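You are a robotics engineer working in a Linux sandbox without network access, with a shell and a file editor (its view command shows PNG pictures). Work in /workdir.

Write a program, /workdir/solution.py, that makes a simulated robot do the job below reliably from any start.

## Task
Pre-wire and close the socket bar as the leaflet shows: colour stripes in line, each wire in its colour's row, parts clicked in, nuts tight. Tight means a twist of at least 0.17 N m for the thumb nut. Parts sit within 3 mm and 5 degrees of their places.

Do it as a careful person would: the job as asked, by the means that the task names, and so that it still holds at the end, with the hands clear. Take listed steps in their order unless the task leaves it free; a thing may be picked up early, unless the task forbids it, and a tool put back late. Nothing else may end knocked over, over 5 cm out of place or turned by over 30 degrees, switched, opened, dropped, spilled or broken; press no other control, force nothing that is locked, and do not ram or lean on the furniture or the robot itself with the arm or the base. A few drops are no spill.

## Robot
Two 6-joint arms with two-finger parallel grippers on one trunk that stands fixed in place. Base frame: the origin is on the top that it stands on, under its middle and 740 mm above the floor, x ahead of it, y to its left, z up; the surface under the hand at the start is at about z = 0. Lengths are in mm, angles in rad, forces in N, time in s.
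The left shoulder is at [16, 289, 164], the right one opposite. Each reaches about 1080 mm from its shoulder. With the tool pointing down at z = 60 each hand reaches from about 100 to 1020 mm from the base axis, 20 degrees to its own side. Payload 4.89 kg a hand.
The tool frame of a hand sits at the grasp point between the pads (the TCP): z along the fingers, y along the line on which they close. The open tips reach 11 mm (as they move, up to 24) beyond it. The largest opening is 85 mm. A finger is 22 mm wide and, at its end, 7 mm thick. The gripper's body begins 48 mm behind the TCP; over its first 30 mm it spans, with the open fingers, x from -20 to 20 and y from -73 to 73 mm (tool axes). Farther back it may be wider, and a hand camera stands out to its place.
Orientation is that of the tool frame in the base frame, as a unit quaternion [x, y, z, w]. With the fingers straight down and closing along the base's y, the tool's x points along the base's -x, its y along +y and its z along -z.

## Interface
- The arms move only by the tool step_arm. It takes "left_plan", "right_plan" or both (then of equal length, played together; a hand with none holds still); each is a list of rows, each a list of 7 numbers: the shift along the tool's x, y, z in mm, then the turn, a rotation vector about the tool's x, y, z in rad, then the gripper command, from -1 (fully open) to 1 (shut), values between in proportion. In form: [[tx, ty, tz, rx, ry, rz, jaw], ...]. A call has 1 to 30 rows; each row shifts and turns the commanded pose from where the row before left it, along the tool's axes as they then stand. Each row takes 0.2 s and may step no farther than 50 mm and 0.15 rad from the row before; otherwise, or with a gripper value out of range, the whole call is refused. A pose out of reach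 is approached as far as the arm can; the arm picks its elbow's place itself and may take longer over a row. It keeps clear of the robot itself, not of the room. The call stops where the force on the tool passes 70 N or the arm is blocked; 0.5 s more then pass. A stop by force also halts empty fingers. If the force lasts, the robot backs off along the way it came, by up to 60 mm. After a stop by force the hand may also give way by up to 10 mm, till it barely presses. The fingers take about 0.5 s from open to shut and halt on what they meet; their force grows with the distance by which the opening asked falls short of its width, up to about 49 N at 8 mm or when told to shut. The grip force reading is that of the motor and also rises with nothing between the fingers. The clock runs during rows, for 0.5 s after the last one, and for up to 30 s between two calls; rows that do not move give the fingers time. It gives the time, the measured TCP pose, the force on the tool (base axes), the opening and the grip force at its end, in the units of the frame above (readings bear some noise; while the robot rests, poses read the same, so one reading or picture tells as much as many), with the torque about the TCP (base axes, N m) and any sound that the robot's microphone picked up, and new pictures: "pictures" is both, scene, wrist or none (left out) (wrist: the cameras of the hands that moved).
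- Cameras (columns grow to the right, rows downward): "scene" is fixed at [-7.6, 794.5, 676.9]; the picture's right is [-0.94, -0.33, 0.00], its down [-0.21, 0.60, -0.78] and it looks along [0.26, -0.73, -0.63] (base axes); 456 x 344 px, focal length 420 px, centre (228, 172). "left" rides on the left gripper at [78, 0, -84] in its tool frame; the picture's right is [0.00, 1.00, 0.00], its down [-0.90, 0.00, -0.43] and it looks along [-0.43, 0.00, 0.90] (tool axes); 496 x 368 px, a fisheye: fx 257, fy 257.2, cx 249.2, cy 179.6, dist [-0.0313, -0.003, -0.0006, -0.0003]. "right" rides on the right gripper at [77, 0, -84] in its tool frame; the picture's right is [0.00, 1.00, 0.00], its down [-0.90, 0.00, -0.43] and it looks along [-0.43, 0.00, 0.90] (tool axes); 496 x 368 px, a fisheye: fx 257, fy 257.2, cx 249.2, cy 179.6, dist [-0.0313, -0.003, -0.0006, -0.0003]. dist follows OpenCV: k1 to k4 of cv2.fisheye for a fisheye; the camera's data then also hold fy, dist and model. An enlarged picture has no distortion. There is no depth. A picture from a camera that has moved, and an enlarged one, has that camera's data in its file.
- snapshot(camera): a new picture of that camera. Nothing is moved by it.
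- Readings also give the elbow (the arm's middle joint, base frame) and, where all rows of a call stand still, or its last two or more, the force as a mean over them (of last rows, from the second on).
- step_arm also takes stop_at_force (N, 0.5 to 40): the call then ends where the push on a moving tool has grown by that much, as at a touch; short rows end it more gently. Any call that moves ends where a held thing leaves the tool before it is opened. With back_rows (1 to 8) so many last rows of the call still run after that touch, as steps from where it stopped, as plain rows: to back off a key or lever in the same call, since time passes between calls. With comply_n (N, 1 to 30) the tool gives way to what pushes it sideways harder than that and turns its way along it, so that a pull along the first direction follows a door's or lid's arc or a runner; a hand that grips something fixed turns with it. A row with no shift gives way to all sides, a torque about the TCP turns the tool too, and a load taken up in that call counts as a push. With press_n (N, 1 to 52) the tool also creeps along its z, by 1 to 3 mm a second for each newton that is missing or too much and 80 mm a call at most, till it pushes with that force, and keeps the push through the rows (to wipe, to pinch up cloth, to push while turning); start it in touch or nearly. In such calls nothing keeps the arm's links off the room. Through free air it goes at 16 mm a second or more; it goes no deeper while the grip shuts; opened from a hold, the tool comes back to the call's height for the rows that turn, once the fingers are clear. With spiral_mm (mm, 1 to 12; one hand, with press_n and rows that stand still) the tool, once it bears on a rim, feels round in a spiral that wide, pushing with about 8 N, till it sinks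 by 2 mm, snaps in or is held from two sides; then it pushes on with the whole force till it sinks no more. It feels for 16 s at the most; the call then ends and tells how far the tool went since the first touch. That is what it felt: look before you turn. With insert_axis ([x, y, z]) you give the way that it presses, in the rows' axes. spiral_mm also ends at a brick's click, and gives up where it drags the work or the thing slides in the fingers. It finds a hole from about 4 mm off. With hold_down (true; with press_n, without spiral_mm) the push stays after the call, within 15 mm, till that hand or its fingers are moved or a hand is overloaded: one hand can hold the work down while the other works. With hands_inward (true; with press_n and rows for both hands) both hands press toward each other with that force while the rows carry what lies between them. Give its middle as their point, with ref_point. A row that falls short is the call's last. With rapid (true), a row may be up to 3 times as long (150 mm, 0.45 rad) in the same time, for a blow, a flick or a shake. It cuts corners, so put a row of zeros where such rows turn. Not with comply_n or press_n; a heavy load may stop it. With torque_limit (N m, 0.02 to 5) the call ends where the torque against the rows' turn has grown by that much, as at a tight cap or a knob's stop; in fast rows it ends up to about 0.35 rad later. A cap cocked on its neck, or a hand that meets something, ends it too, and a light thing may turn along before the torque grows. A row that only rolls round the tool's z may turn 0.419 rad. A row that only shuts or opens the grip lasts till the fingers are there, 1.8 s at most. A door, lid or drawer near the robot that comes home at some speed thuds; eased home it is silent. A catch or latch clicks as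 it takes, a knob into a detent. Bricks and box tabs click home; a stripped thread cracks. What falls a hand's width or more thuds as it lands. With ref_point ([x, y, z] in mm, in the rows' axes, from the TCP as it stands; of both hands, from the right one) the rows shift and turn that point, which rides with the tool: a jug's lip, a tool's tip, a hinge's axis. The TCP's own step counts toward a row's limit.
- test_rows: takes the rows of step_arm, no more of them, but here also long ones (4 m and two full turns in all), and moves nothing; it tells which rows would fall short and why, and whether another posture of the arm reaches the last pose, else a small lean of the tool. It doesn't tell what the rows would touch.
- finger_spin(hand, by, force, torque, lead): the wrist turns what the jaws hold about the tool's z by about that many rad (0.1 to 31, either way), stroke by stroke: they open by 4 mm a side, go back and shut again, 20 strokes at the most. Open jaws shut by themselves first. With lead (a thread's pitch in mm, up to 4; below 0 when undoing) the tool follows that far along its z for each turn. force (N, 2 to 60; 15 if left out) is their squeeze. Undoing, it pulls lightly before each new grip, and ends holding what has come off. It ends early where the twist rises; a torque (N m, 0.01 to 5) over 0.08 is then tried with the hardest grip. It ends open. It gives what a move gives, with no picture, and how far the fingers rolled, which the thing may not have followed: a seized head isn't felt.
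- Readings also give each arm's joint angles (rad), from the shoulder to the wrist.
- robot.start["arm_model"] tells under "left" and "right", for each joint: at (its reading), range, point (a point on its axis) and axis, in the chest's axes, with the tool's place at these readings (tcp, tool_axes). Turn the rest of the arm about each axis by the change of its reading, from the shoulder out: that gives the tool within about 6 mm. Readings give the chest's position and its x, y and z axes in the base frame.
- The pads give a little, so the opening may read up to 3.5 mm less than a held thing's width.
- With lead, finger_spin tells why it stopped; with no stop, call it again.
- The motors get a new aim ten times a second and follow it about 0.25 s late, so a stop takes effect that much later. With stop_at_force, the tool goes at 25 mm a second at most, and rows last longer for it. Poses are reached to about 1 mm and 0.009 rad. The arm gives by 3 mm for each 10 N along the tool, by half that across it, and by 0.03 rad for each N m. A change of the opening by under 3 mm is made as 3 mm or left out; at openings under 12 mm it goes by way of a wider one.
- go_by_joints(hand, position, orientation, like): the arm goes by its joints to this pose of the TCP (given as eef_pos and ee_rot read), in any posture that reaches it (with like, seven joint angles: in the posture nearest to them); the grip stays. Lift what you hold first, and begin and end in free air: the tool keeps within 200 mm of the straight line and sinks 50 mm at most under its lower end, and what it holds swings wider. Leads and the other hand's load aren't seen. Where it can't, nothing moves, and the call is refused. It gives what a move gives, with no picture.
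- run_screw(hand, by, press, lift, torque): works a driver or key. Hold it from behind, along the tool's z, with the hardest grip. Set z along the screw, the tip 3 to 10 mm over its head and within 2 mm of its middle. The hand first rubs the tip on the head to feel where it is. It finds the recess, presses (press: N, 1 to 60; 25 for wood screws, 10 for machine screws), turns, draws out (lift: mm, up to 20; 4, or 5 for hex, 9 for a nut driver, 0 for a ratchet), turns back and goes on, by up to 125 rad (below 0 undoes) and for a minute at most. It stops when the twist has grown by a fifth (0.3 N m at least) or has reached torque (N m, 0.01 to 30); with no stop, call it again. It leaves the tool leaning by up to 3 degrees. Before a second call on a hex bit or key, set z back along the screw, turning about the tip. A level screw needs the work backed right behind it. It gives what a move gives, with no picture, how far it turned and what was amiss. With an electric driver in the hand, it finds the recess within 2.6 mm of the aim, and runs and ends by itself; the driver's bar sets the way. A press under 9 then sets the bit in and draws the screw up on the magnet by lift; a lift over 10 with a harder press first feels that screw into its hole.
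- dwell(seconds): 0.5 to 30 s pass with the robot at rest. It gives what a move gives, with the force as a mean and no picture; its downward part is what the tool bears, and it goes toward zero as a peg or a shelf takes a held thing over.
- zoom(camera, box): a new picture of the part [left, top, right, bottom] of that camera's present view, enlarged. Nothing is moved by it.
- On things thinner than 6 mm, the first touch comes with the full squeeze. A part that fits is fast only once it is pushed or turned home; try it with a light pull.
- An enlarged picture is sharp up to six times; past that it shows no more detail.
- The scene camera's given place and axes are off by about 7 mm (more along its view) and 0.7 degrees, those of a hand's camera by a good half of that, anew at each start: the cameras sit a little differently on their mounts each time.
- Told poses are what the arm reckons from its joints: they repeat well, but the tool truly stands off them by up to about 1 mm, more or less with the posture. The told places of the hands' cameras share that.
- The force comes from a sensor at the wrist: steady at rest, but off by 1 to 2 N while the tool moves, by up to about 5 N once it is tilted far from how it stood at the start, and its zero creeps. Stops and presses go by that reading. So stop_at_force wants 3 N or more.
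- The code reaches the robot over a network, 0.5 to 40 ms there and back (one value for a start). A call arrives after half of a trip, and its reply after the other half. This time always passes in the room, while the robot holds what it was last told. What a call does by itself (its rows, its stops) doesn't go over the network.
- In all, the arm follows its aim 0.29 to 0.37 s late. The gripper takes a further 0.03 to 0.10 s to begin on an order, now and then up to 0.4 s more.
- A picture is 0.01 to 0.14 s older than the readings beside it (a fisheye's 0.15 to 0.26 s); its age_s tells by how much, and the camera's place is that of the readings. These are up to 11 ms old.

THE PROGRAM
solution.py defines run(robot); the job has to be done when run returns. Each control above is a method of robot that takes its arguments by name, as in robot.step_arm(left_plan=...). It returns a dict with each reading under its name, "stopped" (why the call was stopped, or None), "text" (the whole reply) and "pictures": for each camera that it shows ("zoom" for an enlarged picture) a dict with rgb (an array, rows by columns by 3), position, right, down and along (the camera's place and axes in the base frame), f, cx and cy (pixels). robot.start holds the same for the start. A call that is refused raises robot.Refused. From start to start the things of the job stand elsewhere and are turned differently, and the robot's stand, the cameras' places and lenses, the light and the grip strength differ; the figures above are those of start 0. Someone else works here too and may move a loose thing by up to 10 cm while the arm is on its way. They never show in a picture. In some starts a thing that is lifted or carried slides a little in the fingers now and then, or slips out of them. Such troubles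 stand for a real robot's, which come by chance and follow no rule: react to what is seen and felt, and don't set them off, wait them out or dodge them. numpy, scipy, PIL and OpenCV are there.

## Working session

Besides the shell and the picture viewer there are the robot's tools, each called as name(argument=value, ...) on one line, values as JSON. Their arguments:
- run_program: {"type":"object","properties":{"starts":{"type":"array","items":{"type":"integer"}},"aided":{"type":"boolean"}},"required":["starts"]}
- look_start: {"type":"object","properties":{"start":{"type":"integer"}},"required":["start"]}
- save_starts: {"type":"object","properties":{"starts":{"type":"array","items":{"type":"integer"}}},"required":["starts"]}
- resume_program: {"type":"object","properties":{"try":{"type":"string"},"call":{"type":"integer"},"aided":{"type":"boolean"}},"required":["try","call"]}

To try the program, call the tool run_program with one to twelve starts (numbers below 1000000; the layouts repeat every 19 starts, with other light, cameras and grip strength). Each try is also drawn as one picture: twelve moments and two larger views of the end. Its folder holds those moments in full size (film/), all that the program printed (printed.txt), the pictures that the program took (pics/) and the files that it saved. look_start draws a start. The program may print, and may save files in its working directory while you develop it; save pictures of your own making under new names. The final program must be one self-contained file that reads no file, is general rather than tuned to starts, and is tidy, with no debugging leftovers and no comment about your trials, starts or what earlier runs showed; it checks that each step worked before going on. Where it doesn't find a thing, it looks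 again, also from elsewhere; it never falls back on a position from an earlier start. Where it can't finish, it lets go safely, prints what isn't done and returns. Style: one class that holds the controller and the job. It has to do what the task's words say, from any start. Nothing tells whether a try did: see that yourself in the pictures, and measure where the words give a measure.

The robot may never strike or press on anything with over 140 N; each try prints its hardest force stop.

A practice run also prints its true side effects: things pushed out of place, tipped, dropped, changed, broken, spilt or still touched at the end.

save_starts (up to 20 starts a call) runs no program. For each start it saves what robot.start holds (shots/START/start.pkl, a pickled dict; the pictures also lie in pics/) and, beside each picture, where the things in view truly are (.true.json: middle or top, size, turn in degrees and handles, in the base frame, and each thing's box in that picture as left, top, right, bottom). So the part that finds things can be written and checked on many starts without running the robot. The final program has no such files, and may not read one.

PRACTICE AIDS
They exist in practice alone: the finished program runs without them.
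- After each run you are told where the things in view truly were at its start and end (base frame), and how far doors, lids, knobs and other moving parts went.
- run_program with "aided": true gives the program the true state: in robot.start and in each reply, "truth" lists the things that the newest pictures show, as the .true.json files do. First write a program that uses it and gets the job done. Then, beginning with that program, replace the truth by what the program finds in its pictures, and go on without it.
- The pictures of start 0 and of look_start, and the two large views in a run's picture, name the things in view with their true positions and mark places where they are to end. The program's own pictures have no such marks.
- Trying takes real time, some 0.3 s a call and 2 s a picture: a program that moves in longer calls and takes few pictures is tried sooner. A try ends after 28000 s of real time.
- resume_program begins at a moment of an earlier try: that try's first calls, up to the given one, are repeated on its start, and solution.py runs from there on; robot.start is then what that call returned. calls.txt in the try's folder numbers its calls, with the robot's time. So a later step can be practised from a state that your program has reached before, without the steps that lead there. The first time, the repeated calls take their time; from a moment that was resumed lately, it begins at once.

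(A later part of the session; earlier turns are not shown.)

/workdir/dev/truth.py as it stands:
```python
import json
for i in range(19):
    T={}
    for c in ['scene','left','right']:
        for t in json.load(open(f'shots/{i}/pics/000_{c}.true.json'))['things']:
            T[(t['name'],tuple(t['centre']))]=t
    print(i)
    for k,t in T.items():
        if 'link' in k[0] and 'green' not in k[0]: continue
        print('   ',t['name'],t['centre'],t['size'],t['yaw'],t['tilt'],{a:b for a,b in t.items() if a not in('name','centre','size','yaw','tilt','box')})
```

```bash
cd /workdir && cat dev/t1.py; echo -----; cat dev/t2.py; echo -----; cat dev/t3.py; echo ------; cat dev/t4.py; echo -----; cat dev/ba.py; ls runs; python3 dev/truth.py | head -60
```

```text
def run(robot):
  j=Dbg(Spy(robot)); j.oldcal(); h='right'
  try:
    j.swing('right',0.1)
    j.take_over(h)
    j.travel(h,j.viewpoint(h,np.array([300,-30,20]),200),rest=2)
    bar=upright((300.5,-29.9,20.2),np.pi/2)
    for n,(c,wx) in enumerate(zip([(216,264,34),(199,77,34),(324,246,34),(206,388,26)],WINDOWS_X)):
        c=np.array(c,float)
        j.travel(h,j.viewpoint(h,c,220,1.2,0.),opening=58,rest=2)
        v=j.zoom(h,c,45)
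        T,q=fit([v],MODULE,find_stripes(v,shift(*c),(40,40),.5)[0],reaches=(2,1.5,1,.5)); j.say(T,q)
        yaw=yaw_of(T); k=0 if abs(wrap(yaw-1.2))<np.pi/2 else np.pi
        if n==3: k+=np.pi
        gz=tip_reach(45)-12
        G=pointing_down(T[:3,3]+(0,0,gz),yaw+k)
        j.travel(h,shift(z=40)@G,G,rest=1)
        j.move(h,opening=0)
        j.move(h,shift(z=60)@G,rest=1)
        held=inv(G)@T; g=j.tool(h)@held
        v=j.zoom(h,g[:3,3],32); T2,q=fit([v],MODULE,g); held2=inv(v['tool'])@T2; j.say('held',inv(held)@held2,q)
        if q<.7: return
        goal=bar@shift(wx,0,MODULE_HEIGHT)@inv(held2)
        j.travel(h,shift(z=70)@goal,shift(z=3)@goal,rest=2)
        j.say('goal',goal)
        for dz in (-24,):
            j.move(h,shift(z=dz)@goal,step=3)
        j.move(h,shift(z=-11)@goal)
        j.move(h,opening=60)
        j.move(h,shift(z=60)@j.aim[h],rest=2)
        v=j.zoom(h,transform(bar,(wx,0,16)),45)
        T,q=fit([v],MODULE,find_stripes(v,bar@shift(wx,0,16),(24,24),.5)[0]); j.say('placed',inv(bar)@T,q)
    h='left'; j.take_over(h)
    j.travel(h,j.viewpoint(h,np.array([280,-232,30]),170),opening=38,rest=2)
    j.save()
  except Exception: j.say(traceback.format_exc())
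-----
def run(robot):
    j=Dbg(Spy(robot)); h='left'; t0=time.time()
    def ok(h,path):
        r=j.robot.test_rows(**{h+'_plan':j.rows(h,path,step=300,turn=1.0)})
        t=r['text']
        if 'fall short' not in t: return '.'
        t=t.split('(',1)[1]
        for k,c in (("robot's body",'B'),('other arm','A'),('joint','J'),('reach','R'),('itself','S')):
            if k in t.split(';')[0]: return c
        j.say(t[:100]); return '?'
    def arm(hand,d,along,z):
        s=1 if hand=='right' else -1
        return pointing_down(np.array([60,-420*s,z])+transform(upright((0,0,0),s*d),(along,134*s,0)),s*d)
    j.move(h,pointing_down((330,100,220)))
    j.move('right',arm('right',-.3,220,350),arm('right',.2,220,350),arm('right',.7,220,350))
    for d in (1.1,1.5,1.9):
        j.move('right',arm('right',d,220,350),rest=1); j.say('park',d,j.state['right_joint angles'],j.state['right_elbow'])
        for x in (180,230,280,330):
            s=''
            for y in range(-480,-80,50):
                for yaw in (-np.pi,-np.pi/2,0,np.pi/2):
                    s+=ok(h,[pointing_down((300,-50,200),yaw/2),pointing_down((x,y,95),yaw),pointing_down((x,y,45),yaw)])
                s+=' '
            j.say(x,s)
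    j.robot.snapshot(camera='scene')
    j.say(time.time()-t0)
    for z in (40,100,150,220):
        j.say('far z',z,[''.join(ok(h,[pointing_down((60+r,420,z),0,p)]) for r in range(840,1010,10)) for p in (0,-.25,-.5)])
-----
def run(robot):
  j=Dbg(Spy(robot)); j.oldcal(); h='left'
  def raw(dz,n=1,jaw=1,dx=0,**k): j.say('rows',dz,dx,n); j.state=j.robot.step_arm(left_plan=[[dx,0,dz,0,0,0,jaw]]*n,**k)
  try:
    j.travel(h,pointing_down((400,300,40)),opening=0,rest=2)
    raw(2,8,stop_at_force=5)
    raw(0,3); raw(-10); raw(0,2)
    raw(2,8,stop_at_force=5)
    raw(0,5,press_n=40)
    j.state=j.robot.dwell(seconds=1)
    raw(0,1); raw(0,3); raw(-2); raw(-5); raw(-10); raw(-20); raw(0,3)
    raw(2,20,stop_at_force=5)
    raw(0,5,press_n=40)
    raw(-30);raw(0,3)
    raw(2,20,stop_at_force=35)
    raw(0,3); raw(-20); raw(0,3)
    raw(2,15); raw(0,3); raw(0,3); raw(-30); raw(0,3)
    raw(2,20,stop_at_force=5)
    raw(0,5,press_n=20,spiral_mm=2)
    raw(-30);raw(0,3)
  except Exception: j.say(traceback.format_exc())
------
def run(robot):
  j=Dbg.restore(robot,18,118); h='left'
  try:
    j.travel(h,pointing_down((400,150,280),-np.pi/2),opening=36,rest=2)
    p=j.tool(h)[:3,3]+(0,0,50)
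    j.swing('right',-0.1)
    j.travel('right',j.viewpoint('right',p,330,np.pi/2,-1.13),height=300,opening=85,rest=2)
    j.robot.log.write(str(j.tool(h))+'\n')
    for o in (36,4,60):
        j.move(h,opening=o); j.zoom('right',p,90); pickle.dump((j.tool(h),j.state[h+'_opening']),open(f'T{j.robot.n}.pkl','wb'))
    j.move(h,pointing_down((400,150,280),0),opening=36,rest=2)
    j.zoom('right',p+(0,0,30),125); pickle.dump((j.tool(h),36),open(f'T{j.robot.n}.pkl','wb'))
  except Exception: j.say(traceback.format_exc())
-----
import sys; sys.path.insert(0,'dev')
from base import *
from scipy.optimize import least_squares
import glob
def blobs(p):
    im=p['rgb'].astype(np.float32); out={}
    R,G,Bl=im[...,0],im[...,1],im[...,2]
    for n,m in dict(r=(R-np.maximum(G,Bl))/(R+1),g=(G-np.maximum(R,Bl))/(G+1)*2.8,b=(Bl-np.maximum(G,R))/(Bl+1)*1.6).items():
        mask=((m>0.36)&(im.max(2)>70)).astype(np.uint8)
        N,L,st,c=cv2.connectedComponentsWithStats(mask)
        cand=[i for i in range(1,N) if st[i,4]>600]
        if not cand: continue
        i=min(cand,key=lambda i:np.hypot(*(c[i]-248)))
        out[n]=c[i]
    return out
for h in ('left','right'):
    V=[]
    for f in sorted(glob.glob(f'runs/005_start0/{h}[0-9]*_z0.pkl')):
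        p,(t,R),_=pickle.load(open(f,'rb'))
        b=blobs(p)
        if len(b)==3: V.append((p,t,R,b,f))
    p,t,R,_,_=V[0]
    print('mount',R.T@(p['position']-t),R.T@p['right'],R.T@p['along'],p['f'],p['cx'],p['cy'])
    def fix(p,R,x):
        q=dict(p); D=R@Rot.from_rotvec(x[3:6]).as_matrix()@R.T
        q['position']=p['position']+R@x[:3]
        for k in('right','down','along'): q[k]=D@p[k]
        q['f']=p['f']*(1+x[6]*0)
        return q
    def res(x):
        r=[]
        for p,t,R,b,f in V:
            q=fix(p,R,x)
            for i,n in enumerate('rgb'):
                X=x[7+3*i:10+3*i]
                r+=list((proj(q,X)[0]-b[n])/p['f']*np.linalg.norm(X-p['position']))
        return np.array(r)
    s=least_squares(res,np.r_[np.zeros(7),286,77,22,300,77,22,314,77,22],loss='cauchy',f_scale=.2)
    np.set_printoptions(precision=4,suppress=True,linewidth=150)
    print(h,s.x[:7],'\n',s.x[7:].reshape(3,3)); print(np.round(res(s.x).reshape(-1,6),2))
    pickle.dump(s.x,open(f'dev/cal_{h}.pkl','wb'))
002_start1
003_start8
004_start0
005_start0
007_start0
008_start5
009_start18
010_start0
011_start18
012_start0
013_start0
014_start0
015_start0
016_start0
017_start0
018_start0
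019_start0
020_start0
021_start0
022_start0
023_start0
0
    back cover [469.0, 19.0, 28.0] [272.0, 58.0, 41.0] -87.0 0 {'foot_top_z': [8.0, 49.0]}
    switch module [216.0, 264.0, 21.0] [45.0, 45.0, 26.0] 23.0 0 {'foot_top_z': [8.0, 34.0]}
    socket module [199.0, 77.0, 21.0] [45.0, 45.0, 26.0] 88.0 0 {'foot_top_z': [8.0, 34.0]}
    socket module [324.0, 246.0, 21.0] [45.0, 45.0, 26.0] -41.0 0 {'foot_top_z': [8.0, 34.0]}
    socket module [206.0, 388.0, 13.0] [45.0, 45.0, 26.0] -147.0 0 {'foot_top_z': [0.0, 26.0]}
    green link wire [280.0, -232.0, 24.0] [29.0, 4.0, 31.0] -90.0 0 {'foot_top_z': [8.0, 39.0]}
    green link wire [280.0, -286.0, 24.0] [29.0, 4.0, 31.0] -90.0 0 {'foot_top_z': [8.0, 39.0]}
    green link wire [280.0, -340.0, 24.0] [29.0, 4.0, 31.0] -90.0 0 {'foot_top_z': [8.0, 39.0]}
    red tail wire [233.0, -380.0, 45.0] [4.0, 4.0, 75.0] -90.0 4 {'foot_top_z': [8.0, 83.0]}
    green tail wire [278.0, -380.0, 45.0] [4.0, 4.0, 75.0] -90.0 4 {'foot_top_z': [8.0, 83.0]}
1
    back cover [440.0, -110.0, 28.0] [272.0, 58.0, 41.0] -89.0 0 {'foot_top_z': [8.0, 49.0]}
    switch module [230.0, 13.0, 21.0] [45.0, 45.0, 26.0] -180.0 0 {'foot_top_z': [8.0, 34.0]}
    socket module [248.0, 172.0, 21.0] [45.0, 45.0, 26.0] -72.0 0 {'foot_top_z': [8.0, 34.0]}
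    socket module [141.0, 270.0, 13.0] [45.0, 45.0, 26.0] -42.0 0 {'foot_top_z': [0.0, 26.0]}
    socket module [346.0, 49.0, 21.0] [45.0, 45.0, 26.0] -171.0 0 {'foot_top_z': [8.0, 34.0]}
    green link wire [280.0, -332.0, 24.0] [29.0, 4.0, 31.0] -90.0 0 {'foot_top_z': [8.0, 39.0]}
    green link wire [280.0, -386.0, 24.0] [29.0, 4.0, 31.0] -90.0 0 {'foot_top_z': [8.0, 39.0]}
    green link wire [280.0, -440.0, 24.0] [29.0, 4.0, 31.0] -90.0 0 {'foot_top_z': [8.0, 39.0]}
    red tail wire [233.0, -480.0, 45.0] [4.0, 4.0, 75.0] -90.0 4 {'foot_top_z': [8.0, 83.0]}
    green tail wire [278.0, -480.0, 45.0] [4.0, 4.0, 75.0] -90.0 4 {'foot_top_z': [8.0, 83.0]}
2
    back cover [390.0, 40.0, 28.0] [272.0, 58.0, 41.0] -89.0 0 {'foot_top_z': [8.0, 49.0]}
    switch module [257.0, 221.0, 21.0] [45.0, 45.0, 26.0] 0.0 0 {'foot_top_z': [8.0, 34.0]}
    socket module [179.0, 34.0, 21.0] [45.0, 45.0, 26.0] -161.0 0 {'foot_top_z': [8.0, 34.0]}
    socket module [184.0, 409.0, 19.0] [45.0, 45.0, 26.0] 13.0 16 {'foot_top_z': [-1.0, 39.0]}
    socket module [270.0, 342.0, 21.0] [45.0, 45.0, 26.0] 55.0 0 {'foot_top_z': [8.0, 34.0]}
    green link wire [231.0, -182.0, 24.0] [29.0, 4.0, 31.0] -90.0 2 {'foot_top_z': [8.0, 40.0]}
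    green link wire [231.0, -236.0, 24.0] [29.0, 4.0, 31.0] -90.0 2 {'foot_top_z': [8.0, 40.0]}
    green link wire [231.0, -290.0, 24.0] [29.0, 4.0, 31.0] -90.0 2 {'foot_top_z': [8.0, 40.0]}
    red tail wire [183.0, -330.0, 45.0] [4.0, 4.0, 75.0] -90.0 4 {'foot_top_z': [8.0, 83.0]}
    green tail wire [228.0, -331.0, 45.0] [4.0, 4.0, 75.0] -90.0 3 {'foot_top_z': [8.0, 83.0]}
3
    back cover [390.0, 40.0, 28.0] [272.0, 58.0, 41.0] -89.0 0 {'foot_top_z': [8.0, 49.0]}
    switch module [186.0, 212.0, 21.0] [45.0, 45.0, 26.0] -144.0 0 {'foot_top_z': [8.0, 34.0]}
    socket module [158.0, 9.0, 21.0] [45.0, 45.0, 26.0] 21.0 0 {'foot_top_z': [8.0, 34.0]}
    socket module [298.0, 387.0, 21.0] [45.0, 45.0, 26.0] 61.0 0 {'foot_top_z': [8.0, 34.0]}
    socket module [223.0, 414.0, 18.0] [45.0, 45.0, 26.0] 168.0 14 {'foot_top_z': [-1.0, 37.0]}
    green link wire [230.0, -182.0, 24.0] [29.0, 4.0, 31.0] -90.0 0 {'foot_top_z': [8.0, 39.0]}
    green link wire [230.0, -236.0, 24.0] [29.0, 4.0, 31.0] -90.0 0 {'foot_top_z': [8.0, 39.0]}
    green link wire [230.0, -290.0, 24.0] [29.0, 4.0, 31.0] -90.0 0 {'foot_top_z': [8.0, 39.0]}
    red tail wire [183.0, -330.0, 45.0] [4.0, 4.0, 75.0] -90.0 4 {'foot_top_z': [8.0, 83.0]}
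    green tail wire [228.0, -330.0, 45.0] [4.0, 4.0, 75.0] -90.0 4 {'foot_top_z': [8.0, 83.0]}
4
    back cover [440.0, 90.0, 28.0] [272.0, 58.0, 41.0] -89.0 0 {'foot_top_z': [8.0, 49.0]}
    switch module [201.0, 374.0, 21.0] [45.0, 45.0, 26.0] -86.0 0 {'foot_top_z': [8.0, 34.0]}
    socket module [261.0, 284.0, 21.0] [45.0, 45.0, 26.0] -143.0 0 {'foot_top_z': [8.0, 34.0]}
    socket module [308.0, 434.0, 21.0] [45.0, 45.0, 26.0] -45.0 0 {'foot_top_z': [8.0, 34.0]}
    socket module [336.0, 261.0, 21.0] [45.0, 45.0, 26.0] 167.0 0 {'foot_top_z': [8.0, 34.0]}
    green link wire [280.0, -132.0, 24.0] [29.0, 4.0, 31.0] -90.0 0 {'foot_top_z': [8.0, 39.0]}
    green link wire [280.0, -186.0, 24.0] [29.0, 4.0, 31.0] -90.0 0 {'foot_top_z': [8.0, 39.0]}
    green link wire [280.0, -240.0, 24.0] [29.0, 4.0, 31.0] -90.0 0 {'foot_top_z': [8.0, 39.0]}
    red tail wire [233.0, -280.0, 45.0] [4.0, 4.0, 75.0] -90.0 4 {'foot_top_z': [8.0, 83.0]}
    green tail wire [278.0, -280.0, 45.0] [4.0, 4.0, 75.0] -90.0 4 {'foot_top_z': [8.0, 83.0]}
5
    back cover [390.0, 140.0, 28.0] [272.0, 58.0, 41.0] -89.0 0 {'foot_top_z': [8.0, 49.0]}
    switch module [200.0, 440.0, 21.0] [45.0, 45.0, 26.0] -88.0 0 {'foot_top_z': [8.0, 34.0]}
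    socket module [211.0, 340.0, 21.0] [45.0, 45.0, 26.0] -57.0 0 {'foot_top_z': [8.0, 34.0]}
    socket module [221.0, 516.0, 18.0] [45.0, 45.0, 26.0] 60.0 11 {'foot_top_z': [-1.0, 37.0]}Traceback (most recent call last):
  File "/workdir/dev/truth.py", line 10, in <module>
    print('   ',t['name'],t['centre'],t['size'],t['yaw'],t['tilt'],{a:b for a,b in t.items() if a not in('name','centre','size','yaw','tilt','box')})
    ~~~~~^^^^^^^^^^^^^^^^^^^^^^^^^^^^^^^^^^^^^^^^^^^^^^^^^^^^^^^^^^^^^^^^^^^^^^^^^^^^^^^^^^^^^^^^^^^^^^^^^^^^^^^^^^^^^^^^^^^^^^^^^^^^^^^^^^^^^^^^^^^^
BrokenPipeError: [Errno 32] Broken pipe
```

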